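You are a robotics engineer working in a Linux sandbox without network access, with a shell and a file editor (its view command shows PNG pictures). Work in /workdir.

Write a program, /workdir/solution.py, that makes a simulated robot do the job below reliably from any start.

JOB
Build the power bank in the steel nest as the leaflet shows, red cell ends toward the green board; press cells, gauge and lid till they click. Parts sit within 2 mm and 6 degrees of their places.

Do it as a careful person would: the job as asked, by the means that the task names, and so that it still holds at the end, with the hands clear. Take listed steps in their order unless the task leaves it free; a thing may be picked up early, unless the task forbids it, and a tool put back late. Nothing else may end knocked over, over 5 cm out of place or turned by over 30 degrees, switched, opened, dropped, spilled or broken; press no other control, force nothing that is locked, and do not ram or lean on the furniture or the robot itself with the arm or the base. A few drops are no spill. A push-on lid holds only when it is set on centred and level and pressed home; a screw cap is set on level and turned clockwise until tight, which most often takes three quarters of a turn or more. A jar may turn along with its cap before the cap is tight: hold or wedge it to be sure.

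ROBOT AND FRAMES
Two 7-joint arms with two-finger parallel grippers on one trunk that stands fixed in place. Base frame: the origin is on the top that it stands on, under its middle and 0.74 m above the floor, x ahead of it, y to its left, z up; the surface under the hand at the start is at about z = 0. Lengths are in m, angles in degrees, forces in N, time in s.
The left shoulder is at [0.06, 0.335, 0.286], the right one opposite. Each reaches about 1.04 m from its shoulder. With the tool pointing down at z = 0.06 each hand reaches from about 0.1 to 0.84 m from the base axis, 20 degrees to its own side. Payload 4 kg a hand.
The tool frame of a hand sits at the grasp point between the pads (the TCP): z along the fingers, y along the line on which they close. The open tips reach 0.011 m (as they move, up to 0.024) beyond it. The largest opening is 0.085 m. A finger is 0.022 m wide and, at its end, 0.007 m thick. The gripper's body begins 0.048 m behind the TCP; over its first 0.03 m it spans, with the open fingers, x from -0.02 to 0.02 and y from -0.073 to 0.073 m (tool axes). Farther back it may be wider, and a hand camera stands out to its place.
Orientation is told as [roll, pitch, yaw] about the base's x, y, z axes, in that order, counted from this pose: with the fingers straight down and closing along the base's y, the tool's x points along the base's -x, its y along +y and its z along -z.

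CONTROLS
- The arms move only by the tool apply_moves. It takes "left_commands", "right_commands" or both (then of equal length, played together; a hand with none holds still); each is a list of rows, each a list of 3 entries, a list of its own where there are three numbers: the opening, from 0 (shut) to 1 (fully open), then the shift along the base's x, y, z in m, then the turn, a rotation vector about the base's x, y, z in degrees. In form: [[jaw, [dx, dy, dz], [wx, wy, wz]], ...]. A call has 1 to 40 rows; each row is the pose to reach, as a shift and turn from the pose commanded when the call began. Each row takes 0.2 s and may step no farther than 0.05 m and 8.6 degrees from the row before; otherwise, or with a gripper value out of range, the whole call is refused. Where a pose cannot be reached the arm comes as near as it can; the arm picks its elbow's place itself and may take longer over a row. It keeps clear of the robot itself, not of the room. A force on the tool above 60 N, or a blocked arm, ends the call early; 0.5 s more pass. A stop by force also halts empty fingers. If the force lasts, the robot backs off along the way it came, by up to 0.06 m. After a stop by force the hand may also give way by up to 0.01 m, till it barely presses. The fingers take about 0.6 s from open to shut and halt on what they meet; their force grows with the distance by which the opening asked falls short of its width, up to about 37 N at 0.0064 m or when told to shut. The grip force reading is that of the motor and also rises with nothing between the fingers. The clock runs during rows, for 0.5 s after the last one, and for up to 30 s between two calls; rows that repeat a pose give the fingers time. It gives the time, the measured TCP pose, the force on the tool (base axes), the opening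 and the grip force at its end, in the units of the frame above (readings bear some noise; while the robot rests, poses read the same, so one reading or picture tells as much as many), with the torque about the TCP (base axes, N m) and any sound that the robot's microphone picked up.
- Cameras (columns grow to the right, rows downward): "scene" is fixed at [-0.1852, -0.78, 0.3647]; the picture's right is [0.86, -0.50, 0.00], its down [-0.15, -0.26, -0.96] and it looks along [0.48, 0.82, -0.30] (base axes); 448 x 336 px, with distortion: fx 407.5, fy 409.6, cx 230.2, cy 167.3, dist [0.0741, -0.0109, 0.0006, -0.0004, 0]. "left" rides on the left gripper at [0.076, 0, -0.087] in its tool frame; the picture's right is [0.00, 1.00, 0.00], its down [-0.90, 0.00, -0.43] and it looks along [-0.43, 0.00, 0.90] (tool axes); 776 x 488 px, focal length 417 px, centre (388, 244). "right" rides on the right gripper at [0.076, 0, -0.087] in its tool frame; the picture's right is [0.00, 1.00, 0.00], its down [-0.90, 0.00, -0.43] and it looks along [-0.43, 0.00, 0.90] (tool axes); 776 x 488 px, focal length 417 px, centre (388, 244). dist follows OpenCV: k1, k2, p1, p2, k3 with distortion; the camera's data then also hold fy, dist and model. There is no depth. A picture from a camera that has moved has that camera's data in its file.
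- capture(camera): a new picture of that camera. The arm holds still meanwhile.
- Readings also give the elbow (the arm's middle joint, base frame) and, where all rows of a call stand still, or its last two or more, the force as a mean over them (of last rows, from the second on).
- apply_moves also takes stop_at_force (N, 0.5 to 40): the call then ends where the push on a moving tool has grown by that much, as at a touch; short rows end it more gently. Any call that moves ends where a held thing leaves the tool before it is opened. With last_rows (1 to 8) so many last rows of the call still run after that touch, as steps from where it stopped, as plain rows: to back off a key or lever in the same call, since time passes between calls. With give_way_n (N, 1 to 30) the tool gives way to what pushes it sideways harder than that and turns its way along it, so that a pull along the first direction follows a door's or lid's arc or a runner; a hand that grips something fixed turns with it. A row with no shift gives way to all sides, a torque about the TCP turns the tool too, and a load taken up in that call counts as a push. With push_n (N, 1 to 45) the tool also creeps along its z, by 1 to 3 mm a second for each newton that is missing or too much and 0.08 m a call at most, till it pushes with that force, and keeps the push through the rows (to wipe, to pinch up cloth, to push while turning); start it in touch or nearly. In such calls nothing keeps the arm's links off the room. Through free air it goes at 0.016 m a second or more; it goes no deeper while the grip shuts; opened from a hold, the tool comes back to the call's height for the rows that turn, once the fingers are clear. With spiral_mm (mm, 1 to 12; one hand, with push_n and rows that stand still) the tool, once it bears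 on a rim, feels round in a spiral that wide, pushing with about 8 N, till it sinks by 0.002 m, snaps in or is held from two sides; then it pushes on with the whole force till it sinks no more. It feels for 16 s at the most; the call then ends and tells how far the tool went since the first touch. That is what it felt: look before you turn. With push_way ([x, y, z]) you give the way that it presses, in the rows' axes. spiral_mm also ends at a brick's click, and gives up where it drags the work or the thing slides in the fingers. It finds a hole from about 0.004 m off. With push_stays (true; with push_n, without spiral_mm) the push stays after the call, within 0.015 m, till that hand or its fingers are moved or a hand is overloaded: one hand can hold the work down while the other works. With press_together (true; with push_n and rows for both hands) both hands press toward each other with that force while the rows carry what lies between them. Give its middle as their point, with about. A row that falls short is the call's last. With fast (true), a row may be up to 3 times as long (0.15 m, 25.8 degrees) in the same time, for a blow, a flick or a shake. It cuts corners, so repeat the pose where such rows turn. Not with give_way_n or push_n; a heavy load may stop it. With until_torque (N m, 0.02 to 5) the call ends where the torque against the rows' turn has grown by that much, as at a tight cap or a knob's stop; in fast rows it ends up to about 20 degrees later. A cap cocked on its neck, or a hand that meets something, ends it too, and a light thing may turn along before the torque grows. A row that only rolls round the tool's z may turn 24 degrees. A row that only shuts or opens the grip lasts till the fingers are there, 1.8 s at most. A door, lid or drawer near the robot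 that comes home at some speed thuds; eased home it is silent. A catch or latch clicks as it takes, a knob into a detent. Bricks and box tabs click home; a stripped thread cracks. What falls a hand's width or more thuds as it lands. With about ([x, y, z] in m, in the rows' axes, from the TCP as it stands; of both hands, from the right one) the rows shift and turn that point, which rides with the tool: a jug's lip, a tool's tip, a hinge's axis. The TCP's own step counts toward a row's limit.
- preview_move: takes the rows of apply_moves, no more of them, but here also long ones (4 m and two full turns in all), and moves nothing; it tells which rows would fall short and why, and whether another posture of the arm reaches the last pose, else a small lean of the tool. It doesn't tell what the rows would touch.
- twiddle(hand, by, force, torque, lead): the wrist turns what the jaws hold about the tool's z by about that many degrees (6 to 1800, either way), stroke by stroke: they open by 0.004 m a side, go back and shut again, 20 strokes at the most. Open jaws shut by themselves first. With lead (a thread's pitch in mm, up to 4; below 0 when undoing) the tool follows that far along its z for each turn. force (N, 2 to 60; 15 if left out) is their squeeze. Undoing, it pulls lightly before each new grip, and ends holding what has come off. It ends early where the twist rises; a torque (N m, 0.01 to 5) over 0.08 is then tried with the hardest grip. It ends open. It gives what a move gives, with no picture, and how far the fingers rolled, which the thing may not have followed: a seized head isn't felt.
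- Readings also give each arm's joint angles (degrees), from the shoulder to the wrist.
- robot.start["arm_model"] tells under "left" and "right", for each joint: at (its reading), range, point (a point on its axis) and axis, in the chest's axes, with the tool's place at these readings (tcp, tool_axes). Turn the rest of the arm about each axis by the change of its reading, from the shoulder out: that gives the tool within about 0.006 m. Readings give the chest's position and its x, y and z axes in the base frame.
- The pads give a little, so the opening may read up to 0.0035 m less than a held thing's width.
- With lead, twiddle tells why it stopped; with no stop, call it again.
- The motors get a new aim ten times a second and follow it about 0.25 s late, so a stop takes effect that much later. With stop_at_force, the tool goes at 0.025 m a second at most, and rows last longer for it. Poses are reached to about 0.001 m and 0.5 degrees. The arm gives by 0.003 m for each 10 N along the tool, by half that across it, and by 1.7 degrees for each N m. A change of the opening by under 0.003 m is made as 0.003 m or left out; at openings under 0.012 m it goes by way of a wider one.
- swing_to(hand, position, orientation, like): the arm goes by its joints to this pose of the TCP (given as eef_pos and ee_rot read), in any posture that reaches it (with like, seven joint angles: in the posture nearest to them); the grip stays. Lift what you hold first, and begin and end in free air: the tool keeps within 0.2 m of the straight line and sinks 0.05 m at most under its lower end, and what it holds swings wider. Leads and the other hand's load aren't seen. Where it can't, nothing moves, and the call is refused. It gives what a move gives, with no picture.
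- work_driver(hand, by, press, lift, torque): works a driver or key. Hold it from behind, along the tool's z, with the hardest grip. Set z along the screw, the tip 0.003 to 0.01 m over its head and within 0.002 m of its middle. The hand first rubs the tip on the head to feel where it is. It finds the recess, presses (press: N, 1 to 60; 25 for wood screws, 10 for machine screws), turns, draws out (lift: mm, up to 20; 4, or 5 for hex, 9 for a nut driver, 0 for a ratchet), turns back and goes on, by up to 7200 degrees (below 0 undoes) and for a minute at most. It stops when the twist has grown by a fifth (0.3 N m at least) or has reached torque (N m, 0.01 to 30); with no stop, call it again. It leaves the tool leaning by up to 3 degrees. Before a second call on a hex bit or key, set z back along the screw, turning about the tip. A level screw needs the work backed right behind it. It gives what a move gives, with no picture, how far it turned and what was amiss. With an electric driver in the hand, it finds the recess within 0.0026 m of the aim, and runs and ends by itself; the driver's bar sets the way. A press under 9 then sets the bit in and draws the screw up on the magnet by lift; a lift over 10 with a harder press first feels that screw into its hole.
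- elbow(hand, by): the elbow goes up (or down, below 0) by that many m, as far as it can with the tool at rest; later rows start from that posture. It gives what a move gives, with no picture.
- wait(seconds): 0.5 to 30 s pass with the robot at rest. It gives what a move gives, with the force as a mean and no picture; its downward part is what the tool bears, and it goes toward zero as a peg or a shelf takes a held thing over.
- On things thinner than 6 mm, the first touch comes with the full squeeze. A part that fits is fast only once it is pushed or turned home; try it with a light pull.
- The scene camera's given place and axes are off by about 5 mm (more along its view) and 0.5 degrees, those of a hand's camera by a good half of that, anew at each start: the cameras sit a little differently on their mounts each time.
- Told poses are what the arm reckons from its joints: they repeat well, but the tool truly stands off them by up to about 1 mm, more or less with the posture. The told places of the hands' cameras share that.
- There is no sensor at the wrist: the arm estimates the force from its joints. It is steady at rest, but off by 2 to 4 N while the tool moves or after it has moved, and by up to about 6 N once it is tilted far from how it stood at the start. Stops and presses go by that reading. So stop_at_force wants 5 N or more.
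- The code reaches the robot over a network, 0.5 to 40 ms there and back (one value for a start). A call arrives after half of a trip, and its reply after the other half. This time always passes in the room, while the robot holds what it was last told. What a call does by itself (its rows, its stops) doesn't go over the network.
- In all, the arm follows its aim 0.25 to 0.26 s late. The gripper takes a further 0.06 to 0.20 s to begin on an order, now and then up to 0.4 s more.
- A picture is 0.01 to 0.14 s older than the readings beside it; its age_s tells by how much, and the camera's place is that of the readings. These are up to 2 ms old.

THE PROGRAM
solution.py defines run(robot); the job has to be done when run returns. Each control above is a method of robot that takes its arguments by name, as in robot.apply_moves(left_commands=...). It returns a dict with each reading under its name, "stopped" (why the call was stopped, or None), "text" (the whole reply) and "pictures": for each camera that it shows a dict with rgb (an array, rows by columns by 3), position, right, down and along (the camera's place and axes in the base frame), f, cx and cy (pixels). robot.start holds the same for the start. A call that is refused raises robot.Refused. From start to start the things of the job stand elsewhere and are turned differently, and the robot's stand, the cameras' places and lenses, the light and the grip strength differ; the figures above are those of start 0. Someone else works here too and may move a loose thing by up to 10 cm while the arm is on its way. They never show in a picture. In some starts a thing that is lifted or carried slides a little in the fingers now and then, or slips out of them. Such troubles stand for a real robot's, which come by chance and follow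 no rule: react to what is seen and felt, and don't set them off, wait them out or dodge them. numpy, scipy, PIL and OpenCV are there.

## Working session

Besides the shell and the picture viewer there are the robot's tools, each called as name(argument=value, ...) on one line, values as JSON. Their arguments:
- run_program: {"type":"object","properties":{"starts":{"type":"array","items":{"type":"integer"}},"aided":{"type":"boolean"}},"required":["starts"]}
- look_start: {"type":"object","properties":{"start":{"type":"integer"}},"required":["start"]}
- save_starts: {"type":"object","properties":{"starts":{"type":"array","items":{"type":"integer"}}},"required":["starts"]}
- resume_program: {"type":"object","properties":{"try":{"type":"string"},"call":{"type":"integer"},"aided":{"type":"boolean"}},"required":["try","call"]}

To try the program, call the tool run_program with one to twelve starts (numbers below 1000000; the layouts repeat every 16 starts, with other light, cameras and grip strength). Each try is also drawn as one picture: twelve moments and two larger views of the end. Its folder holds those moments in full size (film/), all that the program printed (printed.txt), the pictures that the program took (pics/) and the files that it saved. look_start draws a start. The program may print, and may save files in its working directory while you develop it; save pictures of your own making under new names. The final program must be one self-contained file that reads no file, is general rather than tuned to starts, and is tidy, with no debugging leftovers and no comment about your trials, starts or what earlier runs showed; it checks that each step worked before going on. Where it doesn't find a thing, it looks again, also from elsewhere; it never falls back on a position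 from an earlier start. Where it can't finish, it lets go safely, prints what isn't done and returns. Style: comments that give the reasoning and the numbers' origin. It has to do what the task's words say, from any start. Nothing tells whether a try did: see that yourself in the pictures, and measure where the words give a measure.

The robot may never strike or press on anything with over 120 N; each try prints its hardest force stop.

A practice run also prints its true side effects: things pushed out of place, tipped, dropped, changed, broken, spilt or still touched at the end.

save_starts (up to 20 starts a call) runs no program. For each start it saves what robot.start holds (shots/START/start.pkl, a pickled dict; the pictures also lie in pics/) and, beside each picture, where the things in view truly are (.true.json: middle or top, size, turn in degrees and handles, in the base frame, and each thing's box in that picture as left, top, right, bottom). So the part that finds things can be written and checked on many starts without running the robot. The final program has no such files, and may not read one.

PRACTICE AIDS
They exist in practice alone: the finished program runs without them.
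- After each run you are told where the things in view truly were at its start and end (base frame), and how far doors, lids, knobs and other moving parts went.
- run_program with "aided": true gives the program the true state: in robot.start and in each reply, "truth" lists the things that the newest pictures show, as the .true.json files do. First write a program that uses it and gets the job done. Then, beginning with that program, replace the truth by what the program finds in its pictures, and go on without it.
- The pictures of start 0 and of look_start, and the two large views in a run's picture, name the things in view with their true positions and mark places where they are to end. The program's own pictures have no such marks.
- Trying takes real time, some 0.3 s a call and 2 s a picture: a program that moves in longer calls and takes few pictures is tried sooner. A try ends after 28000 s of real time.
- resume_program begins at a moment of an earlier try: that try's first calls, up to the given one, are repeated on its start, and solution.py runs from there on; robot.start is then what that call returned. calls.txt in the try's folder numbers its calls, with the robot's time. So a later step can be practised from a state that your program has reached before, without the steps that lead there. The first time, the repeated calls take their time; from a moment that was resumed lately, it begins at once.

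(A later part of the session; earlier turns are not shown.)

```bash
cd /workdir && cat src/80_job.py src/40_arm.py
```

```text
# ------------------------------------------------------------------- the job

ATTEMPTS = 16  # for each part; one that goes well takes three: to fit, to press and to check it
FULL_PRESS = 49.0  # N; a catch takes up to 45 N, and calls are stopped at 60 N
# Where a part that stopped short of its seat is tried next: about the play that it has there, in mm.
FEEL_ROUND = [(0, 0), (0, 0), (0.7, 0), (-0.7, 0), (0, 0.7), (0, -0.7)]


class Job(Planner):
    def __init__(self, robot):
        super().__init__(robot)
        self.last_seen = None  # where to begin a search

    def find(self, kind, goal):
        """A loose part of this kind: one that lies at the goal already, or else the likeliest."""
        views = self.survey(self.last_seen)
        while not self.world.loose([kind]):
            view = next(views, None)
            if view is None:
                raise Trouble(f"no {kind.name} is to be seen")
            self.world.notice(view, kind)
        return max(self.world.loose([kind]), key=lambda t: t.credit + (norm((t.T - goal)[:3, 3]) < 8))

    def inspect(self, part):
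        """Measures a part and what is round it in two close pictures, taken 90 mm apart."""
        self.last_seen = part.T[:3, 3]
        views = self.look_at(part.T[:3, 3], 145 + part.kind.model.high.max(), asides=(-45, 45))
        if not views:
            self.world.things.remove(part)
            raise Trouble(f"no camera gets near the {part.kind.name}")
        if norm((part.T - self.world.nest.T)[:3, 3]) < 100:
            self.check_assembly(views)
        self.world.review(views, part)

    def check_assembly(self, views):
        if not self.world.refit_assembly(views):
            board = self.world.board.T
            views = [view for x in (-70, 70) for view in
                     self.look_at(apply(board, (x, 0, 0)), 330, heading(board[:3, 0]))]
            self.world.find_nest(views)
            raise Trouble("the nest isn't where it was")

    def pick(self, part, plan):
        arm, grip, kind = plan.arm, plan.grip, part.kind
        tool = plan.lying @ grip.tool
        self.travel(arm, shifted(tool, upward(tool) * 38), FULLY_OPEN)
        # A last look from this very posture takes out its errors, and shows if the part has just been moved.
        fit = self.world.measure([arm.look()], kind, plan.lying, (1, 1, 0.25, 0.5, 0.5, 0.7), [part], reach=10)
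        if fit.share < SEEN or norm(fit.x[:3]) > 3:
            raise Trouble(f"the {kind.name} has moved")
        part.T, tool = fit.T, fit.T @ grip.tool
        arm.jaw = plan.opening
        arm.move(shifted(tool, upward(tool) * 26))
        arm.set_jaw(plan.opening)
        arm.move(shifted(tool, upward(tool) * 20), touching=True)
        if arm.lower(tool, force=5, step=5) > 1.6:
            raise Trouble(f"the fingers met something on their way down to the {kind.name}")
        arm.set_jaw(max(0, grip.width - SQUEEZE))
        missed = (inv(arm.tool) @ tool)[:3, 3] * [1, 0, 1]  # across their faces the pads centre the part
        arm.load = Load(kind, shifted(inv(grip.tool), missed), grip.width)
        if not arm.holds():
            arm.load = None
            arm.set_jaw(plan.opening)
            raise Trouble(f"the fingers didn't close on the {kind.name}")
        self.world.things.remove(part)
        arm.heard = ""
        arm.move(shifted(arm.aim, Z * 25), step=5)

    def refit_load(self, view):
        """Measures how the part sits in the fingers; False if that can't be told well enough to fit it.

        The pads fix it across their faces. Along them it is either where it was or has plainly slid.
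        """
        arm, load = view.arm, view.load
        if not arm.holds():
            raise Trouble(f"the {load.kind.name} has slipped out")
        kept, slid = [self.world.measure([view], load.kind, view.tool @ load.T, spread, [load], reach, view.tool)
                      for spread, reach in (((0.4, 0.1, 0.3, 0.4, 0.6, 0.3), 8), ((2.5, 0.15, 4, 0.8, 5, 0.5), 30))]
        pixels = [project(view, apply(inv(view.camera) @ fit.T, load.kind.model.corners)) for fit in (kept, slid)]
        fit = slid if slid.share > kept.share + 0.05 and norm(pixels[0] - pixels[1]).mean() > 3 else kept
        if fit.share > 0.25:
            load.T = inv(view.tool) @ fit.T
        # One picture can't tell how far a small part has slid along the line of sight.
        return fit.share > 0.25 and (fit is kept or fit.doubt[:3].max() < 0.4)

    def let_go(self, arm, goal):
        """Opens just wide enough, draws the fingers off and enters the part where it should now be."""
        load, arm.load = arm.load, None
        part = self.world.add(load.kind, goal)
        part.laid, part.credit = True, 1.0
        arm.set_jaw(release_opening(load.width))
        arm.move(shifted(arm.aim, upward(arm.aim) * 22), step=5)

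    def put_down(self, goal=None):
        """Sets the load down on the bare board, by touch."""
        arm = self.active
        if goal is None:
            held = arm.tool @ arm.load.T
            rest = np.eye(4) if held[2, 2] > 0.8 else pose(axes=held[:3, :3])
            goal = self.free_place(arm, arm.load, rest, arm.tool)
            if goal is None:
                raise Trouble(f"there is no room to put the {arm.load.kind.name} down")
        self.travel(arm, shifted(goal, Z * 18) @ inv(arm.load.T))
        self.refit_load(arm.look())
        tool = goal @ inv(arm.load.T)
        arm.move(shifted(tool, Z * 14))
        arm.lower(shifted(tool, Z * 2), force=3, step=4)
        arm.lower(shifted(tool, -Z * 5), force=1.6, step=0.7)
        self.let_go(arm, goal)

    def insert(self, base, seat, miss):
        """Holds the load over its seat, lines the two up in one picture, lowers it and lets it go."""
        arm, load = self.active, self.active.load
        top = max(thing.corners[:, 2].max() for thing in self.world.assembly())
        rise = top + 4 - apply(base.T @ seat, load.kind.model.corners)[:, 2].min()
        # The shell and the lid would hide the nest, and its glare their outline, so they wait beside it.
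        aside = 75 * np.sign(apply(inv(base.T), arm.aim[:3, 3])[1]) * (load.kind in (SHELL, LID))
        for looks in range(4):
            hover = shifted(base.T @ pose(aside * Y) @ seat, Z * rise) @ inv(load.T)
            change = np.abs(change_between(arm.aim, hover)).max()
            if looks and change < 1.5:
                break
            if change < 20:
                arm.move(hover, step=5)
            elif not self.can_travel(arm, hover):
                return self.put_down()
            view = arm.look()
            if not self.refit_load(view):
                return self.put_down()
            self.check_assembly([view])
        goal = base.T @ seat
        height = self.release_height(load, goal)
        if height is None:
            return self.put_down()
        tool = goal @ pose((*FEEL_ROUND[miss % len(FEEL_ROUND)], 0)) @ inv(load.T)
        arm.move(shifted(tool, Z * rise))
        arm.move(shifted(tool, Z * (rise - 2)))
        height += arm.lower(shifted(tool, Z * height), force=4 if miss == 0 else 8)
        if height > load.kind.drop + 0.7:
            arm.move(shifted(tool, Z * rise), step=4)
            raise Trouble(f"the {load.kind.name} stopped {height:.1f} mm above its seat")
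        self.let_go(arm, goal)

    def press(self, part, goal, number):
        """Presses a part home with the shut fingers: till it clicks, or lightly if it has no catch.

        Further presses go toward either end of it, short of the button where it stands out of the lid.
        Returns how high above its seat the part felt; the pressed pads give by 1 mm.
        """
        kind = part.kind
        along = X if kind.model.high[0] > kind.model.high[1] else Y
        point = apply(goal, kind.top + along * kind.model.high * (0, -0.42, 0.42)[number % 3])
        options = [(arm, upright(point + Z * tip_reach(0), heading(goal[:3, :3] @ along) + side))
                   for arm in self.arms for side in (0, 180)]
        proud = max(0, part.corners[:, 2].max() - point[2])
        for arm, tool in sorted(options, key=lambda option: self.effort(*option)):
            if self.reaches(arm, tool) and self.can_travel(arm, shifted(tool, Z * (proud + 12)), jaw=0):
                arm.set_jaw(0)
                arm.move(shifted(tool, Z * (proud + 2)), step=4, touching=True)
                arm.heard = ""
                short = arm.lower(shifted(tool, -Z * 26), FULL_PRESS if kind.clicks else 8, step=2, until="snap")
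                arm.move(shifted(tool, Z * 15), step=5)
                return short - 26 + 1
        raise Trouble(f"no hand gets over the {kind.name} to press it")

    def install(self, kind, base, seat):
        """Gets one part into its seat. Each round starts from what is seen, so it also mends what went wrong."""
        misses, felt, clicked = 0, [], False
        for _ in range(ATTEMPTS):
            try:
                if self.active.load is None:
                    part = self.find(kind, base.T @ seat)
                    self.inspect(part)
                    goal = base.T @ seat
                    off, angle = (inv(goal) @ part.T)[:3, 3], kind.difference(part.T, goal)[1]
                    close = norm(off[:2]) < 2.5 and abs(off[2]) < 8 and angle < 12
                    # The job allows 2 mm and 6 degrees; the rest is kept for the errors of measure.
                    home = norm(off[:2]) < 1.5 and abs(off[2]) < 1.2 and angle < 4.5
                    home |= close and min(felt, default=9) < 1.0 and (clicked or norm(off[:2]) < 2 and angle < 6)
                    # A catch that has taken in silence can only be told by its yielding no more.
                    if home and (clicked or len(felt) >= 3 or not kind.clicks):
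                        part.base, part.seat, part.T = base, seat, goal
                        return part
                    if close and kind.top is not None and len(felt) < (6 if clicked else 3):
                        felt.append(self.press(part, goal, len(felt)))
                        clicked |= "snap" in self.active.heard
                        continue
                    if close and clicked:
                        break
                    part.credit = 0.5  # if this one can't be had, another cell may
                    plan = self.plan(part, goal)
                    self.pick(part, plan)
                    misses, felt, clicked = 0, [], False
                    if plan.stage is not None:
                        self.put_down(plan.stage)
                        continue
                if misses >= len(FEEL_ROUND):
                    self.put_down()
                    continue
                misses += 1
                self.insert(base, seat, misses - 1)
                clicked = "snap" in self.active.heard
            except Trouble as trouble:
                print(f"{kind.name}: {trouble}")
                arm = self.active
                if arm.load is not None and not arm.holds():
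                    arm.load, self.last_seen = None, arm.tool[:3, 3]
        raise Trouble(f"the {kind.name} couldn't be fitted")

    def steps(self):
        """The leaflet's order: (kind, the kind that it is fitted to, its pose there)."""
        yield SHELL, NEST, pose(Z * 8)
        for colour, x in SLOTS.items():
            yield PLATES[colour], SHELL, pose((x, 0, FLOOR + PLATE_HALF_HEIGHT))
        for ends, y in itertools.product((("black", "yellow"), ("yellow", "red")), (LANE, -LANE)):
            yield CELL, SHELL, pose((np.mean([SLOTS[end] for end in ends]), y, FLOOR + CELL_RADIUS - 0.2))
        yield CHARGER, SHELL, pose((74, 0, 11.7))
        yield GAUGE, CHARGER, pose((*SOCKET_AT, 1.6))
        yield BUTTON, CHARGER, pose((*RING_AT, 1.6 + BUTTON_HALF_HEIGHT))
        yield LID, SHELL, pose(Z * RIM)

    def build(self):
        self.find_workplace()
        for view in itertools.islice(self.survey(), 6):
            self.world.notice(view)
        fitted = {NEST: self.world.nest}
        for kind, base, seat in self.steps():
            self.last_seen = None
            fitted[kind] = self.install(kind, fitted[base], seat)

    def stand_clear(self):
        arm = self.active
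        if arm.load is not None:
            self.put_down()
        arm.move(shifted(arm.aim, Z * max(0, 160 - arm.aim[2, 3])), step=25)


def run(robot):
    job = Job(robot)
    try:
        job.build()
        print("The power bank is built.")
    except Trouble as trouble:
        print(f"Not done: {trouble}.")
    job.stand_clear()


# ---------------------------------------------------------------------- arms

STIFFNESS = 2.2  # N for each mm that the tool is held back from its aim, as read while pressing


class Trouble(Exception):
    """A step didn't go as planned; it may be tried again."""


class Load:
    """A part between the pads: its pose in the tool's frame and its width there."""

    def __init__(self, kind, T, width):
        self.kind, self.T, self.width = kind, T, width


class View:
    """A picture with the pose of its camera and of the fingers and the load that hide part of it."""

    def __init__(self, picture, arm):
        self.rgb = picture["rgb"].astype(np.float32)
        self.centre = np.array([picture["cx"], picture["cy"]]) - 0.5  # to pixel indices
        self.focal = picture["f"]
        self.arm, self.tool, self.opening, self.load = arm, arm.tool, arm.opening, arm.load

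    @property
    def camera(self):
        return self.tool @ self.arm.mount

    def fingers(self, mount=None):
        return [(FINGER, inv(self.arm.mount if mount is None else mount) @ T) for T in finger_poses(self.opening)]

    def hand(self, but=()):
        held = [] if self.load is None or self.load in but else [self.load]
        return self.fingers() + [(load.kind.model, inv(self.arm.mount) @ load.T) for load in held]


class Arm:
    """One arm: its readings, its kinematics and the calls that move it."""

    def __init__(self, robot, side):
        self.robot, self.side = robot, side
        model = robot.start["arm_model"][side]
        chest = pose(1000 * np.array(robot.start["chest position"]), np.array(robot.start["chest axes"]).T)
        self.pivots = apply(chest, 1000 * np.array(model["point"]))
        self.axes = unit(np.array(model["axis"]) @ chest[:3, :3].T)
        self.first_joints, self.limits = np.array(model["at"]), np.array(model["range"])
        self.first_tool = chest @ pose(1000 * np.array(model["tcp"]), np.array(model["tool_axes"]).T)
        self.shoulder = self.pivots[1]
        self.heard = ""
        self.read(robot.start)
        self.aim, self.jaw = self.tool, FULLY_OPEN  # what has been commanded
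        self.load = None
        self.mount, self.open_views = CAMERA_MOUNT, []
        self.calibrate(View(robot.start["pictures"][side], self))

    def read(self, reply):
        def reading(name):
            return np.array(reply[f"{self.side}_{name}"], float)

        self.tool = pose(1000 * reading("eef_pos"),
                         Rotation.from_euler("xyz", reading("ee_rot"), degrees=True).as_matrix() @ FINGERS_DOWN)
        self.opening = min(1000 * float(reading("opening")), FULLY_OPEN)
        self.force, self.joints = reading("contact_force"), reading("joint angles")
        self.heard += str(reply.get("heard") or "")

    def look(self):
        view = View(self.robot.capture(camera=self.side)["pictures"][self.side], self)
        self.calibrate(view)
        return view

    def calibrate(self, view):
        """Finds how the camera really sits (2 to 3 mm and 0.2 degrees off) from the open fingers.

        The first five pictures are used together, as each shows the fingers against another ground.
        """
        if view.opening > FULLY_OPEN - 0.5 and len(self.open_views) < 5:
            self.open_views.append(view)
            fit = Fit(lambda x: [(v, *finger, []) for v in self.open_views
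                                 for finger in v.fingers(nudged(CAMERA_MOUNT, x))],
                      [2.5] * 3 + [0.18] * 3, reaches=(24, 5, 3), search=900)
            self.mount = nudged(CAMERA_MOUNT, fit.x)

    def forward(self, joints):
        """The tool's pose, and a point on each joint's axis with its direction."""
        T, pivots, axes = np.eye(4), [], []
        for pivot, axis, angle in zip(self.pivots, self.axes, joints - self.first_joints):
            pivots.append(T[:3, :3] @ pivot + T[:3, 3])
            axes.append(T[:3, :3] @ axis)
            step = turn(axis * angle)
            step[:3, 3] = pivot - step[:3, :3] @ pivot
            T = T @ step
        return T @ self.first_tool, np.array(pivots), np.array(axes)

    def solve(self, goal, joints):
        """The joint angles near these for a pose with the elbow straight up (third joint at 0), or None."""
        free = np.array([1, 1, 0, 1, 1, 1, 1])
        joints = joints * free
        for _ in range(25):
            T, pivots, axes = self.forward(joints)
            error = change_between(T, goal)
            if np.abs(error).max() < 0.3:
                # The elbow mustn't be stretched or folded right up, nor the wrist straight.
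                return joints if 15 < joints[3] < self.limits[3, 1] - 2 and 10 < joints[5] < self.limits[5, 1] - 4 else None
            slopes = np.vstack([np.radians(np.cross(axes, T[:3, 3] - pivots)).T, axes.T]) * free
            step = slopes.T @ np.linalg.solve(slopes @ slopes.T + 1e-3 * np.eye(6), error)
            joints = joints + step / max(1, np.abs(step[:6]).max() / 25)
        return None

    def posture(self, goal):
        """Joint angles for a pose that leave the rolling joints 15 degrees to spare, or None."""
        joints = self.solve(goal, np.array([heading(goal[:3, 3] - self.shoulder) * self.axes[0, 2], 25, 0, 95, 0, 60, 0]))
        if joints is not None:
            joints = (joints + 180) % 360 - 180
            if (np.abs(joints[::2]) < self.limits[::2, 1] - 15).all():
                return joints
        return None

    def balls(self, joints):
        """The middles of balls of 55 mm radius that cover the arm, the hand and its camera."""
        tool, pivots, _ = self.forward(joints)
        chain = [pivots[1], pivots[3], pivots[5], tool[:3, 3]]
        return np.vstack([np.linspace(a, b, 7)[1:] for a, b in zip(chain, chain[1:])]
                         + [apply(tool, [(60, 0, -105), (0, 35, -50), (0, -35, -50)])])

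    def follow(self, poses, touching=False):
        """Runs through the poses, one a row.

        The rows count from the commanded pose, which isn't told. In free air the arm lands within
        about 0.3 mm of it, so a part of each miss corrects the reckoning, and all of a large one.
        """
        changes = [change_between(self.aim, T) for T in poses]
        rows = [[float(np.clip(self.jaw / FULLY_OPEN, 0, 1)), (c[:3] / 1000).tolist(), c[3:].tolist()] for c in changes]
        reply = self.robot.apply_moves(**{self.side + "_commands": rows})
        self.read(reply)
        self.aim = poses[-1]
        miss = change_between(self.aim, self.tool)
        if reply["stopped"] or (not touching and np.abs(miss).max() > 5):
            self.aim = self.tool
            raise Trouble(reply["stopped"] or f"the {self.side} arm fell short of its aim")
        if not touching and len(poses) > 2 and poses[-1] is poses[-2]:
            self.aim = nudged(self.aim, 0.3 * miss)

    def move(self, goal, step=12.0, touching=False):
        """A short straight move. Two rows at rest let the arm, which lags, come to a stand."""
        change = change_between(self.aim, goal)
        count = int(max(norm(change[:3]) / step, norm(change[3:]) / 5)) + 1
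        self.follow([nudged(self.aim, change * k / count) for k in range(1, count)] + [goal] * 3, touching)

    def set_jaw(self, opening):
        """The fingers take 0.6 s and may start 0.6 s late, so they get six rows."""
        self.jaw = min(opening, FULLY_OPEN)
        self.follow([self.aim] * 6, touching=True)

    def lower(self, goal, force=3.5, step=2.5, until=""):
        """Goes to a pose in short steps till it is held back with about that force (N) or that sound is heard.

        How far the tool lags behind its aim tells a touch more finely than the force reading, which is
        off by some N. Afterwards the push is taken off. Returns how far from the goal the tool stopped.
        """
        start, change = self.aim, change_between(self.aim, goal)
        way, count = unit(change[:3]), int(norm(change[:3]) / step) + 1
        for k in range(1, count + 1):
            self.move(nudged(start, change * k / count), step=1.3, touching=True)
            lag = (self.aim - self.tool)[:3, 3] @ way
            if max(STIFFNESS * lag, -self.force @ way - 5) > force or (until and until in self.heard):
                break
        short = (goal - self.tool)[:3, 3] @ way
        if lag > 0.8:
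            self.move(shifted(self.aim, -way * (lag - 0.4)), step=4, touching=True)
        return short

    def raise_elbow(self):
        """The elbow drifts sideways as the hand turns, where it could meet a wall or the other arm."""
        if abs(self.joints[2]) > 15:
            try:
                self.read(self.robot.elbow(hand=self.side, by=0.25))
            except self.robot.Refused:
                pass

    def holds(self):
        """Empty fingers reach the opening that was asked, which is 3 mm or more under a part's width."""
        return self.load is not None and self.jaw + 1.3 < self.opening < self.load.width + 3
```

```bash
cd /workdir && cat src/50_find.py; cat dev/trace.py dev/show.py dev/hooks.py dev/mk.sh dev/res.sh dev/log.sh dev/sum.sh
```

```text
# ------------------------------------------------------------ finding things

# The range of hue (degrees) and the least saturations of the painted parts, after white balance.
HUES = dict(red=(-18, 13, (0.35, 0.5, 0.65)), orange=(13, 35, (0.45, 0.6)), yellow=(35, 65, (0.42, 0.55)),
            green=(80, 175, (0.1, 0.17, 0.28)), blue=(195, 240, (0.42, 0.55)), pink=(-35, 14, (0.17,)))
WAYS = circle(1)
SPINS = np.array([turn(Z * a)[:3, :3] for a in range(0, 360, 5)])
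# A part in its seat shows 0.35 to 0.8 of its edges, one that isn't there under 0.3.
SEEN = 0.3


def patches(view, colour):
    """The convex outlines of a picture's patches of one colour, cut at several levels since the light varies."""
    rgb = cv2.GaussianBlur(view.rgb, (0, 0), 0.7) + 2
    grey = rgb.mean(2)

    def square(mm):
        return np.ones([max(3, int(mm * view.focal / view.camera[2, 3]) | 1)] * 2)

    if colour == "white":
        masks = [grey > level for level in np.geomspace(np.percentile(grey, 35), np.percentile(grey, 99), 12)]
    elif colour == "black":
        around = cv2.morphologyEx(cv2.medianBlur(grey, 5), cv2.MORPH_CLOSE, square(32))  # wider than any black part
        masks = [grey < ratio * around for ratio in (0.76, 0.66, 0.56, 0.45)]
    else:
        cast = np.median((rgb / grey[..., None])[::8, ::8], axis=(0, 1))  # most of any picture is grey
        hue, saturation, _ = cv2.split(cv2.cvtColor((rgb / cast).astype(np.float32), cv2.COLOR_RGB2HSV))
        low, high, levels = HUES[colour]
        tinted = ((hue - low) % 360 < high - low) & (grey > 14)
        masks = [tinted & (saturation > level) for level in levels]
    outlines = []
    for mask in masks:
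        mask = mask.astype(np.uint8)
        if colour in ("white", "green"):
            mask = cv2.morphologyEx(mask, cv2.MORPH_OPEN, square(0))
        if colour != "white":  # the sockets on the charger board cut its green into pieces
            mask = cv2.morphologyEx(mask, cv2.MORPH_CLOSE, square(10 if colour == "green" else 1.5))
        contours = cv2.findContours(mask, cv2.RETR_LIST, cv2.CHAIN_APPROX_SIMPLE)[0]
        outlines += [cv2.convexHull(c)[:, 0].astype(float) for c in contours if cv2.contourArea(c, True) < -6]
    return outlines


def on_level(view, pixels, z):
    """Where the rays through these pixels meet a level; rays near the horizon end 1 m away."""
    pixels = np.asarray(pixels, float)
    rays = np.append((pixels - view.centre) / view.focal, np.ones_like(pixels[..., :1]), -1) @ view.camera[:3, :3].T
    return view.camera[:3, 3] + rays * np.minimum((view.camera[2, 3] - z) / np.maximum(-rays[..., 2:], 0.01), 1000)


def guesses(view, kind, outline, floor):
    """The (misfit, pose) at which a part that rests on the floor would have this outline.

    Outlines are compared by how far they reach in 24 directions, which also tells the shift between them.
    """
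    reach = (outline @ WAYS.T).max(0) + 0.5
    middle = 2 * reach @ WAYS / len(WAYS)
    size = np.ptp(kind.patch, axis=0).max()
    found = []
    for rest in kind.rests:
        corners = apply(rest, kind.patch)
        centre = (corners.min(0) + corners.max(0)) / 2
        level = floor - apply(rest, kind.model.corners)[:, 2].min() + centre[2]
        spot = on_level(view, middle, level)
        seen = apply(inv(view.camera), spot + (corners - centre) @ SPINS.transpose(0, 2, 1))
        excess = reach - (project(view, seen) @ WAYS.T).max(1)
        shift = 2 * excess @ WAYS / len(WAYS)
        misfit = np.sqrt(((excess - shift @ WAYS.T) ** 2).mean(1)) * seen[..., 2].mean() / view.focal
        misfit /= 1.2 + 0.035 * size  # what blur, a lean and a wrong floor can add
        for k in np.flatnonzero((misfit < 1) & (misfit <= np.roll(misfit, 1)) & (misfit <= np.roll(misfit, -1))):
            at = on_level(view, middle + shift[k], level) - SPINS[k] @ centre
            found.append((misfit[k], pose(at, SPINS[k]) @ rest))
    return found


def constellation(marks, spots, slack, least):
    """The level pose that puts the most of a thing's marks on the spots, or None; both are (x, y) lists."""
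    marks, spots = [np.reshape(p, (-1, 2)) @ [1, 1j] for p in (marks, spots)]
    best, most = None, least
    for a, b in itertools.combinations(marks, 2):
        if abs(a - b) > 40:
            for i, j in np.argwhere(np.abs(np.abs(spots[:, None] - spots) - abs(a - b)) < slack):
                spin = np.exp(1j * np.angle((spots[j] - spots[i]) / (b - a)))
                origin = (spots[i] + spots[j] - spin * (a + b)) / 2
                gaps = np.abs((origin + spin * marks)[:, None] - spots).min(1)
                score = np.exp(-0.5 * (gaps / slack) ** 2).sum()
                if score > most:
                    best, most = pose((origin.real, origin.imag, 0)) @ turn(Z * np.angle(spin, deg=True)), score
    return best


class World:
    """What is known of the things on the table."""

    def __init__(self):
        self.things = [Thing(STAND, np.eye(4))]
        self.board = self.nest = None

    def add(self, kind, T):
        self.things.append(Thing(kind, T))
        return self.things[-1]

    def loose(self, kinds=LOOSE):
        return [t for t in self.things if t.kind in kinds and t.base is None]

    def assembly(self):
        return [self.nest] + [t for t in self.things if t.base is not None]

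    def carry_along(self, thing, T):
        """Gives a thing a new pose, and with it all that has been fitted to it."""
        for other in self.things:
            if other.base is thing:
                self.carry_along(other, T @ inv(thing.T) @ other.T)
        thing.T = T

    def floor(self, point):
        """The height of the table, the board or the assembly under a point."""
        drops = [t.kind.model.cast(apply(inv(t.T), (*point[:2], 100)), -t.T[2:3, :3])[0][0]
                 for t in self.things if t.kind in (TABLE, BOARD, NEST) or t.base is not None]
        return 100 - min(drops + [102])

    def clearance(self, bodies, but=(), only=None):
        """The least gap between some bodies and the things, up to 12 mm; below 0 where they overlap."""
        gap = 12.0
        for thing in self.things:
            if thing in but or (only is not None and thing.kind not in only):
                continue
            shape = thing.kind.model
            for model, T in bodies:
                there = inv(thing.T) @ T
                corners = apply(there, model.corners)
                if np.maximum(shape.low - corners.max(0), corners.min(0) - shape.high).max() < gap:
                    gap = min(gap, -shape.depth_inside(apply(there, model.probes)).max(),
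                              -model.depth_inside(apply(inv(there), shape.probes)).max())
        return gap

    def near(self, T, within, kinds):
        return [t for t in self.things if t.kind in kinds
                and norm(t.T[:3, 3] - T[:3, 3]) < within + t.kind.model.high.max()]

    def measure(self, views, kind, T, spread, but=(), reach=16, frame=np.eye(4), riders=()):
        """Fits a thing near the pose T to pictures; spread is in mm and degrees about the axes of frame.

        Riders are things that have been fitted to it, whose edges count as its own.
        """
        others = [t for t in self.near(T, 25 + kind.model.high.max(), LOOSE + [NEST]) if t not in [*but, *riders]]
        scenes = [(v, inv(v.camera), v.hand(but) + [(t.kind.model, inv(v.camera) @ t.T) for t in others])
                  for v in views]
        members = [(kind.model, np.eye(4))] + [(t.kind.model, t.seat) for t in riders]
        start = inv(frame) @ T

        def layout(x):
            there = frame @ nudged(start, x)
            for view, seen, scene in scenes:
                bodies = [(model, seen @ there @ seat) for model, seat in members]
                for body in bodies:
                    yield view, *body, scene + [other for other in bodies if other is not body]

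        fit = Fit(layout, spread, (reach, 5, 3), search=400)
        fit.T = frame @ nudged(start, fit.x)
        return fit

    def spots(self, views, colour, z, sizes):
        """The middles of the patches of one colour and of about these sizes, as if they lay at that height."""
        found = []
        for view in views:
            for outline in patches(view, colour):
                (x, y), radius = cv2.minEnclosingCircle(on_level(view, outline, z)[:, :2].astype(np.float32))
                if sizes[0] < 2 * radius < sizes[1] and all(norm(np.subtract(p, (x, y))) > 5 for p in found):
                    found.append((x, y))
        return found

    def find_board(self, views):
        """The pattern of the 24 pink holders tells where the board is and which way it faces."""
        marks = [s[:, :2].mean(0) for s in BOARD.model.solids[1:]]
        T = constellation(marks, self.spots(views, "pink", BOARD_TOP + 6, (5, 34)), 3.5, 7)
        if T is not None:
            T = self.measure(views, BOARD, T, (1.5, 1.5, 0.7, 0.01, 0.01, 0.4), reach=8).T
            self.board = self.add(BOARD, T)
            self.add(TABLE, T)
            self.add(LEAFLET, T)
        return T is not None

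    def find_nest(self, views):
        """The nest belongs near the board's middle; if it has been pushed, its four black corners give it away."""
        home = self.board.T @ pose((0, -8, BOARD_TOP))
        tried = [home] if self.nest is None else [self.nest.T]
        corners = constellation(np.multiply(SIGNS, (92.4, 18.4)),
                                self.spots(views, "black", home[2, 3] + 11, (28, 48)), 4.0, 2)
        if corners is not None and norm((corners - home)[:2, 3]) < 160:
            tried.append(shifted(corners, Z * home[2, 3]))
        fit = max((self.measure(views, NEST, T, (3, 3, 1, 0.1, 0.1, 1.5), self.assembly()) for T in tried),
                  key=lambda f: f.share)
        if fit.share < SEEN or fit.length < 300:
            return False
        T = max(NEST.alike(fit.T), key=lambda T: T[:3, 0] @ tried[0][:3, 0])
        self.nest = self.nest or self.add(NEST, T)
        self.carry_along(self.nest, T)
        return True

    def refit_assembly(self, views):
        """Measures the nest, the shell in it and the charger board in that; False if the nest isn't there.

        Each has about 0.3 mm of play in the one before. What is measured in the same picture as a part
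        shares the camera's errors with it, so these drop out.
        """
        nest, *carriers = [t for t in self.assembly() if t.kind in (NEST, SHELL, CHARGER)]
        fit = self.measure(views, NEST, nest.T, (1.2, 1.2, 0.8, 0.15, 0.15, 0.4), [nest], riders=carriers[:1])
        if fit.share < SEEN:
            return False
        self.carry_along(nest, fit.T)
        for thing in carriers:
            T = thing.base.T @ thing.seat
            fit = self.measure(views, thing.kind, T, (0.25, 0.25, 0.1, 0.05, 0.05, 0.2), [thing], reach=4)
            self.carry_along(thing, fit.T if fit.share > 0.25 else T)
        return True

    def explained(self, view, outline, colour, but, thorough):
        """Whether a patch belongs to something known. A thorough search also looks on top of known things."""
        pixels = outline.mean(0) + np.multiply.outer((0.3, 0.7), outline - outline.mean(0)).reshape(-1, 2)
        scene = view.hand() + [(t.kind.model, inv(view.camera) @ t.T) for t in self.things
                               if t not in but and t.kind not in (TABLE, BOARD)]
        depth, shown, _ = look_along(view, scene, pixels)
        known = np.isfinite(depth)
        if thorough:
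            known &= (shown == COLOURS[colour]).all(1) | (shown == COLOURS["hand"]).all(1)
        return known.mean() > 0.55

    def candidates(self, view, kind, but=(), thorough=False):
        """The likeliest poses of parts of one kind that a picture shows, apart from the known ones."""
        size = np.ptp(kind.patch, axis=0).max()
        found = []
        for outline in patches(view, kind.colour):
            flat = on_level(view, outline, 15)
            if 0.3 * size < norm(np.ptp(flat, axis=0)) < 2 * size + 15:
                floors = {round(self.floor(spot)) for spot in circle(6, flat.mean(0)[:2], 5)}
                tried = [guess for floor in floors for guess in guesses(view, kind, outline, floor)]
                if tried and not self.explained(view, outline, kind.colour, but, thorough):
                    found += tried
        poses = []
        for _, T in sorted(found, key=lambda guess: guess[0]):
            gaps = [kind.difference(T, P) for P in poses]
            if not any(d < 6 and a < 20 for d, a in gaps) and sum(d < 0.4 * size + 6 for d, _ in gaps) < 8:
                poses.append(T)
        return poses

    def good_fits(self, views, kind, poses, least, but=()):
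        """Fits each pose and keeps those that every picture bears out and that rest on something.

        One picture alone tells the height less well than the floor does.
        """
        tilt = 3 if kind is SHELL else 6
        fits = []
        for T in poses:
            fit = self.measure(views, kind, T, (2, 2, 2.5 if len(views) > 1 else 0.7, tilt, tilt, 3), but)
            lowest = apply(fit.T, kind.model.corners)[:, 2].min() - self.board.T[2, 3]
            if fit.share > least and fit.length > 25 and min(fit.found - 0.2 * fit.wanted) > -5 and -5 < lowest < 45:
                fits.append(fit)
        return fits

    def notice(self, view, sought=None):
        """Enters the loose parts that a picture shows at new places, and looks harder for a kind that is sought."""
        for kind in LOOSE:
            left = kind.count - sum(t.kind is kind for t in self.assembly()[1:])
            poses = self.candidates(view, kind, thorough=kind is sought) if left else []
            for fit in sorted(self.good_fits([view], kind, poses, kind.plain), key=lambda f: -f.score):
                outline = project(view, apply(inv(view.camera) @ fit.T, kind.patch))
                if (not self.explained(view, outline, kind.colour, (), kind is sought)
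                        and all(norm((fit.T - t.T)[:3, 3]) > 16 for t in self.things if t.kind is kind)):
                    self.add(kind, fit.T).credit = fit.share
            # Sightings beyond the number of parts are shadows and the like, unless they are about as good.
            ranked = sorted(self.loose([kind]), key=lambda t: -t.credit)
            for thing in ranked[left:]:
                if not left or thing.credit < 0.85 * ranked[left - 1].credit:
                    self.things.remove(thing)

    def review(self, views, part):
        """Measures a part in close pictures, in all the ways in which it may lie there, and then its neighbours."""
        kind = part.kind
        fresh = [T for view in views for T in self.candidates(view, kind, [part], thorough=True)]
        known = self.good_fits(views, kind, [part.T], SEEN if part.laid else 0.8 * kind.plain, [part])
        fits = known + self.good_fits(views, kind, fresh, 0.8 * kind.plain, [part])
        if not fits:
            self.things.remove(part)
            raise Trouble(f"the {kind.name} isn't where it was")

        def merit(fit):
            standing = max(T[2, 2] for T in kind.alike(fit.T)) > 0.9  # the usual way, and so the likelier
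            return (fit.score / max(f.score for f in fits) - norm((fit.T - part.T)[:3, 3]) / 300
                    + 0.08 * standing + 0.15 * (part.laid and fit in known))

        best = max(fits, key=merit)
        # A small part's lean is hard to see, so it is taken to lie level if that fits about as well.
        T = kind.alike(best.T)[0]
        axis = T[:3, np.argmax(np.abs(T[2, :3]))]
        lean = np.degrees(np.cross(axis * np.sign(axis[2]), Z))
        if norm(lean) < 9:
            level = self.measure(views, kind, nudged(T, np.r_[0, 0, 0, lean]), (1, 1, 1, 0.1, 0.1, 1), [part], 8)
            best = level if level.score > 0.9 * best.score else best
        part.T, part.credit = best.T, 1.0
        for other in self.near(part.T, 50 + kind.model.high.max(), LOOSE):
            if other is not part and other.base is None:
                fit = self.measure(views, other.kind, other.T, (1.5, 1.5, 1, 2, 2, 2), [other])
                if fit.share > SEEN and fit.length > 60:
                    other.T = fit.T
                elif fit.share < 0.25 and fit.wanted.sum() > 100:
                    self.things.remove(other)
        self.notice(views[0])

        # The arm's told height is off by up to 1 mm from place to place. A part that rests on the table,
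        # the board or a pedestal (8 mm each) tells their height better than the board's distant fit.
        rise = (part.corners[:, 2].min() - self.board.T[2, 3] + 4) % BOARD_TOP - 4
        if abs(rise) < 2 and part.corners[:, 2].min() < 19:
            for thing in self.things:
                if thing.kind in (TABLE, BOARD):
                    thing.T = shifted(thing.T, Z * rise)
# development tracing
import functools
_t0=time.process_time(); _calls=[0]
def _wrap(cls,name,post):
    f=getattr(cls,name)
    @functools.wraps(f)
    def g(self,*a,**k):
        r=f(self,*a,**k); post(self,r,*a,**k); return r
    setattr(cls,name,g)
_log=open('log.txt','w'); _print=print
def print(*a): _print(*a,file=_log,flush=True); _print(*a)
def _p(*a): _print(f'[{_calls[0]} v{_N[0]-1} {time.process_time()-_t0:.0f}s]',*a,file=_log,flush=True)
def _count(self,r,reply):
    if self.side=='left' or reply.get('time',0)>0: pass
    Arm.reply=reply
class _Robot:
    def __init__(s,r): s._r=r
    def __getattr__(s,n):
        f=getattr(s._r,n)
        if n in('apply_moves','capture','elbow','swing_to','wait'):
            def g(*a,**k):
                r=f(*a,**k); _calls[0]+=1
                if n=='capture': TRUTH['t']=r.get('truth')
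                if r.get('stopped') or (r.get('heard') and 'snap' not in str(r['heard'])): _p('!!',r.get('stopped'),r.get('heard'))
                return r
            return g
        return f
_NAMES={'shell':'power bank shell','lid':'power bank lid','cell':'round cell','gauge':'charge gauge','button':'push button'}
def _true(kind,T,frame=np.eye(4)):
    c=apply(T,(kind.model.low+kind.model.high)/2); n=_NAMES.get(kind.name,kind.name.replace(' plate',' contact plate'))
    m=[t for t in TRUTH.get('t') or [] if t['name']==n]
    if not m: return ''
    t=min(m,key=lambda t:norm(1000*np.array(t['centre'])-c))
    return f"true-est {((1000*np.array(t['centre'])-c)@frame[:3,:3]).round(1)} yaw {t['yaw']} tilt {t['tilt']}"
def _measure(self,fit,views,kind,T,spread,but=(),reach=16,frame=None,riders=()):
    if any(isinstance(b,Load) for b in but): _p('   load',reach,round(fit.share,2),fit.x,round(fit.doubt[:3].max(),2),_true(kind,fit.T,views[0].tool) if reach>8 else '')
    elif kind is NEST or reach==4: _p('   ref',kind.name,round(fit.share,2),fit.x)
    elif reach==10: _p('   last look',round(fit.share,2),fit.x)
_wrap(World,'measure',_measure)
def _review(self,r,views,part):
    b=inv(self.nest.T)@part.T
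    _p('seen',part.kind.name,'at',part.T[:3,3].round(1),'in nest',b[:3,3],turn_of(b).round(1),views[0].arm.side,_true(part.kind,part.T))
_wrap(World,'review',_review)
_wrap(World,'good_fits',lambda s,r,views,kind,poses,*a:len(views)>1 and _p('   fits',len(poses),[(int(f.score),float(round(f.share,2)),round(angle_between(f.T[:3,2],Z))) for f in sorted(r,key=lambda f:-f.score)[:5]]))
_wrap(Planner,'plan',lambda s,r,part,goal:_p('plan',r.arm.side,'w',r.grip.width,'pen',round(r.grip.penalty,1),'open',r.opening,'yaw',round(yaw_of(r.lying@r.grip.tool)),'tilt',round(angle_between((r.lying@r.grip.tool)[:3,2],-Z)),'stage',None if r.stage is None else r.stage[:3,3]))
_wrap(Arm,'lower',lambda s,r,goal,*a,**k:_p('   lower',a,k,'short',round(r,2),'F',s.force,'open',s.opening,s.heard))
_wrap(Job,'pick',lambda s,r,part,plan:_p('picked',plan.arm.opening,plan.arm.joints[2]))
_install=Job.install
def install(self,kind,base,seat):
    pickle.dump(dict(things=[(t.kind.name,t.T,None if t.base is None else self.world.things.index(t.base),t.credit) for t in self.world.things],arms=[(a.aim,a.jaw,a.mount) for a in self.arms],active=self.arms.index(self.active)),open(f'state{_calls[0]:04d}.pkl','wb'))
    _p('=====',kind.name); part=_install(self,kind,base,seat); _p('DONE',kind.name); return part
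Job.install=install
_run=run
RESUME=None
def run(robot):
    if RESUME is None:
        pickle.dump(dict(robot.start),open('start.pkl','wb')); return _run(_Robot(robot))
    import os
    now=robot.start; r=_Robot(robot); r.start=pickle.load(open(os.path.dirname(RESUME)+'/start.pkl','rb'))
    pickle.dump(r.start,open('start.pkl','wb')); _calls[0]=int(RESUME[-8:-4])
    job=Job(r); s=pickle.load(open(RESUME,'rb')); K={k.name:k for k in LOOSE+[NEST,BOARD,TABLE,LEAFLET,STAND]}
    w=job.world; w.things=[Thing(K[n],T) for n,T,b,c in s['things']]
    for t,(n,T,b,c) in zip(w.things,s['things']):
        t.credit=c; t.base=None if b is None else w.things[b]
        if t.base is not None: t.seat=inv(t.base.T)@t.T if t.kind not in(SHELL,CHARGER) else pose(Z*8) if t.kind is SHELL else pose((74,0,11.7))
        if t.kind is NEST: w.nest=t
        if t.kind is BOARD: w.board=t
    for a,(aim,jaw,mount) in zip(job.arms,s['arms']):
        a.read(now); a.aim,a.jaw,a.mount=aim,jaw,mount
        if np.abs(change_between(a.first_tool,a.tool)).max()>30: a.open_views*=5
    job.active=job.arms[s['active']]
    if 'EXPERIMENT' in globals(): return EXPERIMENT(job)
    fitted={t.kind:t for t in w.assembly()}
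    try:
        for kind,base,seat in list(job.steps())[len(w.assembly())-1:][:STEPS]:
            job.last_seen=None; fitted[kind]=job.install(kind,fitted[base],seat)
    except Trouble as t: print('NOT DONE',t)
    job.stand_clear()
STEPS=99
exec(open('/workdir/dev/lib.py').read()); exec(source(99))
import time,types
np.set_printoptions(precision=2,suppress=True,linewidth=170)
KINDS={k.name:k for k in LOOSE+[NEST,BOARD,TABLE,LEAFLET,STAND]}
def loadv(f,mount=None):
    v=View.__new__(View); v.__dict__.update(pickle.load(open(f,'rb'))); v.rgb=v.rgb.astype(np.float32)
    v.arm=types.SimpleNamespace(mount=v.mount if mount is None else mount,side=v.side)
    h=getattr(v,'held',None); v.load=None if h is None else Load(KINDS[h[0]],h[1],h[2]); return v
def loadrun(d):
    vs=[loadv(f) for f in sorted(glob.glob(d+'/v[0-9]*.pkl'))]
    last={v.side:v.mount for v in vs}
    for v in vs: v.arm.mount=last[v.side]
    return vs
def cropv(v,P,half,out=400,gain=1.3):
    q=apply(inv(v.camera),P); u=project(v,q); r=half*v.focal/q[2]; s=out/(2*r)
    return np.clip(cv2.warpAffine(v.rgb,np.array([[-s,0,out/2+s*u[0]],[0,-s,out/2+s*u[1]]]),(out,out),flags=cv2.INTER_CUBIC)*gain,0,255).astype(np.uint8)
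NAMES={'power bank shell':'shell','black contact plate':'black plate','yellow contact plate':'yellow plate','red contact plate':'red plate','charger board':'charger board','push button':'button','round cell':'cell','charge gauge':'gauge','power bank lid':'lid','assembly nest':'nest','battery job board':'job board'}
def truth(start):
    out=[]
    for f in glob.glob(f'/workdir/shots/{start%16}/pics/*.true.json'):
        d=json.load(open(f)); d=d if isinstance(d,list) else d.get('things',d)
        for t in d:
            n=NAMES.get(t['name']); p=1000*np.array(t.get('centre',(0,0,0)))
            if n and not any(o[0]==n and norm(o[1]-p)<3 for o in out): out.append((n,p,(t.get('yaw'),t.get('tilt'))))
    return out
def centre(t): return apply(t.T,(t.kind.model.low+t.kind.model.high)/2)
def world_of(d):
    s=pickle.load(open(d+'/world.pkl','rb')); w=World(); w.board=w.add(BOARD,s['board']); w.add(TABLE,s['board']); w.add(LEAFLET,s['board']); w.nest=w.add(NEST,s['nest']); return w,s['first']
def state(f):
    s=pickle.load(open(f,'rb')); w=World(); w.things=[Thing(KINDS[n],T) for n,T,b,c in s['things']]
    for t,(n,T,b,c) in zip(w.things,s['things']):
        t.credit=c; t.base=None if b is None else w.things[b]
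        if t.base is not None: t.seat=inv(t.base.T)@t.T if t.kind not in(SHELL,CHARGER) else pose(Z*8) if t.kind is SHELL else pose((74,0,11.7))
        if t.kind is NEST: w.nest=t
        if t.kind is BOARD: w.board=t
    return w
def vv(d,*ns): return [loadv(f'{d}/v{n:03d}.pkl') for n in ns]
import time
np.set_printoptions(precision=2,suppress=True,linewidth=170)
_look=Arm.look; _N=[0]; TRUTH={}
def _save(v):
    d={k:x for k,x in v.__dict__.items() if k not in('arm','load')}; d.update(rgb=v.rgb.astype(np.uint8),mount=v.arm.mount,side=v.arm.side,held=None if v.load is None else (v.load.kind.name,v.load.T,v.load.width))
    v.n=_N[0]; pickle.dump(d,open(f'v{_N[0]:03d}.pkl','wb')); _N[0]+=1
def look(self):
    v=_look(self); _save(v); return v
Arm.look=look
cd /workdir; n=$1; shift
(for f in src/*.py; do b=$(basename $f); [ ${b:0:2} -le $n ] && cat $f; done; [ $# -gt 0 ] && echo 'import pickle' && cat "$@") > solution.py; python3 -m py_compile solution.py && wc -l solution.py
# res.sh RUN CALL [STEPS] [extra file]
cd /workdir; bash dev/mk.sh 99 dev/hooks.py dev/trace.py $4 >/dev/null
echo "RESUME='/workdir/runs/$1/state$(printf %04d $2).pkl'; STEPS=${3:-99}" >> solution.py
# log.sh RUN from-pattern nlines
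awk "/$2/,0" /workdir/runs/$1*/log.txt | grep -v " ref " | head -${3:-40} | sed -E 's/ +/ /g; s/0000000000+[0-9]//g; s/\{[^}]*\}//' | cut -c1-170
for d in "$@"; do for r in /workdir/runs/$d*; do echo "== $(basename $r) $(grep -c DONE $r/log.txt) done, $(wc -l < $r/calls.txt) calls"; grep -E '^[A-Za-z]|!!|stage \[' $r/log.txt | sed -E 's/ +/ /g' | cut -c1-150 | head -${N:-12}; done; done
```

View /workdir/pics/m.png

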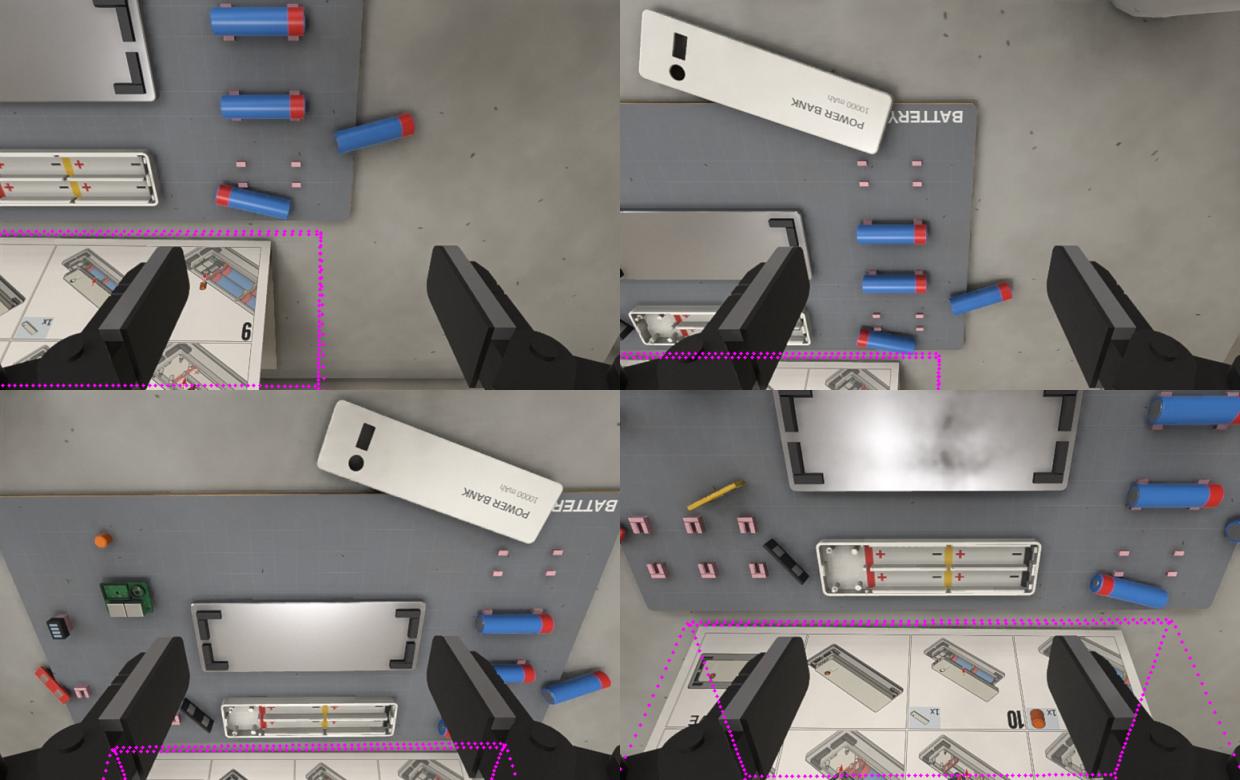

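```bash
cd /workdir && cat src/20_models.py | sed -n 85,140p; ls runs | tail -5; ls runs/016*
```

```text
def plate_solids(colour):
    h, face, rim = PLATE_HALF_HEIGHT, rounded(1.5, 22.35), rounded(0.8, 21.65)
    return [(loft((rim, -h), (face, 0.7 - h), (face, h - 0.7), (rim, h)), colour)] + [
        (loft(*[(rounded(half, 4.1, 0, (0, y)), z) for half, z in ((1.5, -5.6), (2.3, -2.8), (2.3, 2.8), (1.5, 5.6))]),
         "tin") for y in (-LANE, LANE)]


def cell_solids():
    body, end = circle(CELL_RADIUS, corners=32), circle(CELL_RADIUS - 0.66, corners=32)
    return [(loft((end, -32.5), (body, -31.84), (body, 21.3))[:, [2, 0, 1]], "blue"),
            (loft((body, 21.3), (body, 31.84), (end, 32.5))[:, [2, 0, 1]], "red")]


def board_solids():
    """The job board with its holders; x is to the right and y toward the leaflet."""
    holders = [(8, 4, 4.5, (x, y + side)) for x in (-219, -171) for y in (-84, -24, 36, 96) for side in (-10, 10)]
    holders += [(12.5, 14, 9, (x, y)) for x in (150, 195, 240) for y in (57.3, 98.7)]
    holders += [(28, 18, 8, (165, -55)), (8, 16, 8, (235, -25))]
    return [(prism(rounded(270, 145, 4, pieces=2), 0, BOARD_TOP), "slate")] + [
        (prism(rounded(a / 2, b / 2, 0, at), BOARD_TOP, BOARD_TOP + h), "pink") for a, b, h, at in holders]


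# One finger: y is 0 at the pad's face and z is 0 at its tip. Behind the pad come its links.
PAD = np.array([(-11, -37.46), (-11, -3.86), (-9.58, -1.43), (-7.28, 0),
                (7.28, 0), (9.58, -1.43), (11, -3.86), (11, -37.46)])
PAD_SOLIDS = [(prism(PAD, 0.13, 1.61)[:, [0, 2, 1]], "black"), (prism(PAD, 1.61, 7.63)[:, [0, 2, 1]], "pad")]
LINKS = [np.vstack([box((-7.5, 7.5), (7.5, 13.5), (-7,)), box((-8, 8), (7.5, 17), (-30,))]),
         np.vstack([box((-19, 19), (4, 24), (-39, -60)), box((-19, 19), (10, 20), (-34,)),
                    box((-10, 10), (38,), (-50, -60))])]
FINGER = Model(PAD_SOLIDS + [(link, "hand", False) for link in LINKS])  # as the camera sees it
FINGER_BULK = Model([(prism(PAD, 0.13, 7.63)[:, [0, 2, 1]], "pad")] + [(link, "hand") for link in LINKS], 1.5)
FULLY_OPEN = 85.3
FINGERS_DOWN = np.diag([-1.0, 1.0, -1.0])  # the tool's axes at the orientation [0, 0, 0]
# The camera in the tool frame, from the task's figures; its columns are right, down and along.
CAMERA_MOUNT = pose((76.31, -0.08, -87.07), np.array([(0, 1, 0), (-0.90254, 0, -0.4306), (-0.4306, 0, 0.90254)]).T)
# The gripper's body (the task's figures, then generously), the wrist and the camera's housing.
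HAND_BULK = Model([(corners, "hand") for corners in (
    box((-20, 20), (-73, 73), (-48, -78)), prism(rounded(40, 62, 25, pieces=2), -78, -140),
    prism(circle(50, corners=12), -140, -350), apply(CAMERA_MOUNT, box((-24, 24), (-24, 24), (2, -28))),
    box((30, 85), (-24, 24), (-100, -150)))], 8)


def tip_reach(opening):
    """How far the tips stand beyond the TCP: 11 mm when open, more as their 57.5 mm links swing in."""
    return np.sqrt(57.5 ** 2 - (37 - (FULLY_OPEN - opening) / 2) ** 2) - 33


def finger_poses(opening):
    return [turn(Z * a) @ pose((0, opening / 2, tip_reach(opening))) for a in (0, 180)]


def hand_bulk(tool, opening):
    return [(FINGER_BULK, tool @ T) for T in finger_poses(opening)] + [(HAND_BULK, tool)]
013_start2
014_start2
015_start2
016_start1
016_start8
runs/016_start1:
calls.txt
film
film.png
log.txt
pics
printed.txt
solution.py
start.pkl
state0037.pkl
state0086.pkl
state0155.pkl
state0201.pkl
state0289.pkl
state0355.pkl
state0416.pkl
state0485.pkl
v000.pkl
v001.pkl
v002.pkl
v003.pkl
v004.pkl
v005.pkl
v006.pkl
v007.pkl
v008.pkl
v009.pkl
v010.pkl
v011.pkl
v012.pkl
v013.pkl
v014.pkl
v015.pkl
v016.pkl
v017.pkl
v018.pkl
v019.pkl
v020.pkl
v021.pkl
v022.pkl
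v023.pkl
v024.pkl
v025.pkl
v026.pkl
v027.pkl
v028.pkl
v029.pkl
v030.pkl
v031.pkl
v032.pkl
v033.pkl
v034.pkl
v035.pkl
v036.pkl
v037.pkl
v038.pkl
v039.pkl
v040.pkl
v041.pkl
v042.pkl
v043.pkl
v044.pkl
v045.pkl
v046.pkl
v047.pkl
v048.pkl
v049.pkl
v050.pkl
v051.pkl
v052.pkl
v053.pkl
v054.pkl
v055.pkl
v056.pkl
v057.pkl
v058.pkl
v059.pkl
v060.pkl
v061.pkl
v062.pkl
v063.pkl
v064.pkl
v065.pkl
v066.pkl
v067.pkl
v068.pkl
v069.pkl
v070.pkl
v071.pkl
v072.pkl
v073.pkl
v074.pkl
v075.pkl
v076.pkl
v077.pkl
v078.pkl
v079.pkl
v080.pkl
v081.pkl
v082.pkl
v083.pkl
v084.pkl
v085.pkl
v086.pkl
v087.pkl
v088.pkl
v089.pkl
v090.pkl
v091.pkl
v092.pkl
v093.pkl
v094.pkl
v095.pkl
v096.pkl
v097.pkl

runs/016_start8:
calls.txt
film
film.png
log.txt
pics
printed.txt
solution.py
start.pkl
state0032.pkl
state0072.pkl
state0135.pkl
state0181.pkl
state0227.pkl
state0289.pkl
state0341.pkl
v000.pkl
v001.pkl
v002.pkl
v003.pkl
v004.pkl
v005.pkl
v006.pkl
v007.pkl
v008.pkl
v009.pkl
v010.pkl
v011.pkl
v012.pkl
v013.pkl
v014.pkl
v015.pkl
v016.pkl
v017.pkl
v018.pkl
v019.pkl
v020.pkl
v021.pkl
v022.pkl
v023.pkl
v024.pkl
v025.pkl
v026.pkl
v027.pkl
v028.pkl
v029.pkl
v030.pkl
v031.pkl
v032.pkl
v033.pkl
v034.pkl
v035.pkl
v036.pkl
v037.pkl
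v038.pkl
v039.pkl
v040.pkl
v041.pkl
v042.pkl
v043.pkl
v044.pkl
v045.pkl
v046.pkl
v047.pkl
v048.pkl
v049.pkl
v050.pkl
v051.pkl
v052.pkl
v053.pkl
v054.pkl
v055.pkl
v056.pkl
v057.pkl
v058.pkl
v059.pkl
v060.pkl
v061.pkl
v062.pkl
v063.pkl
v064.pkl
v065.pkl
v066.pkl
v067.pkl
v068.pkl
v069.pkl
v070.pkl
v071.pkl
v072.pkl
v073.pkl
v074.pkl
v075.pkl
v076.pkl
v077.pkl
v078.pkl
v079.pkl
v080.pkl
v081.pkl
v082.pkl
```

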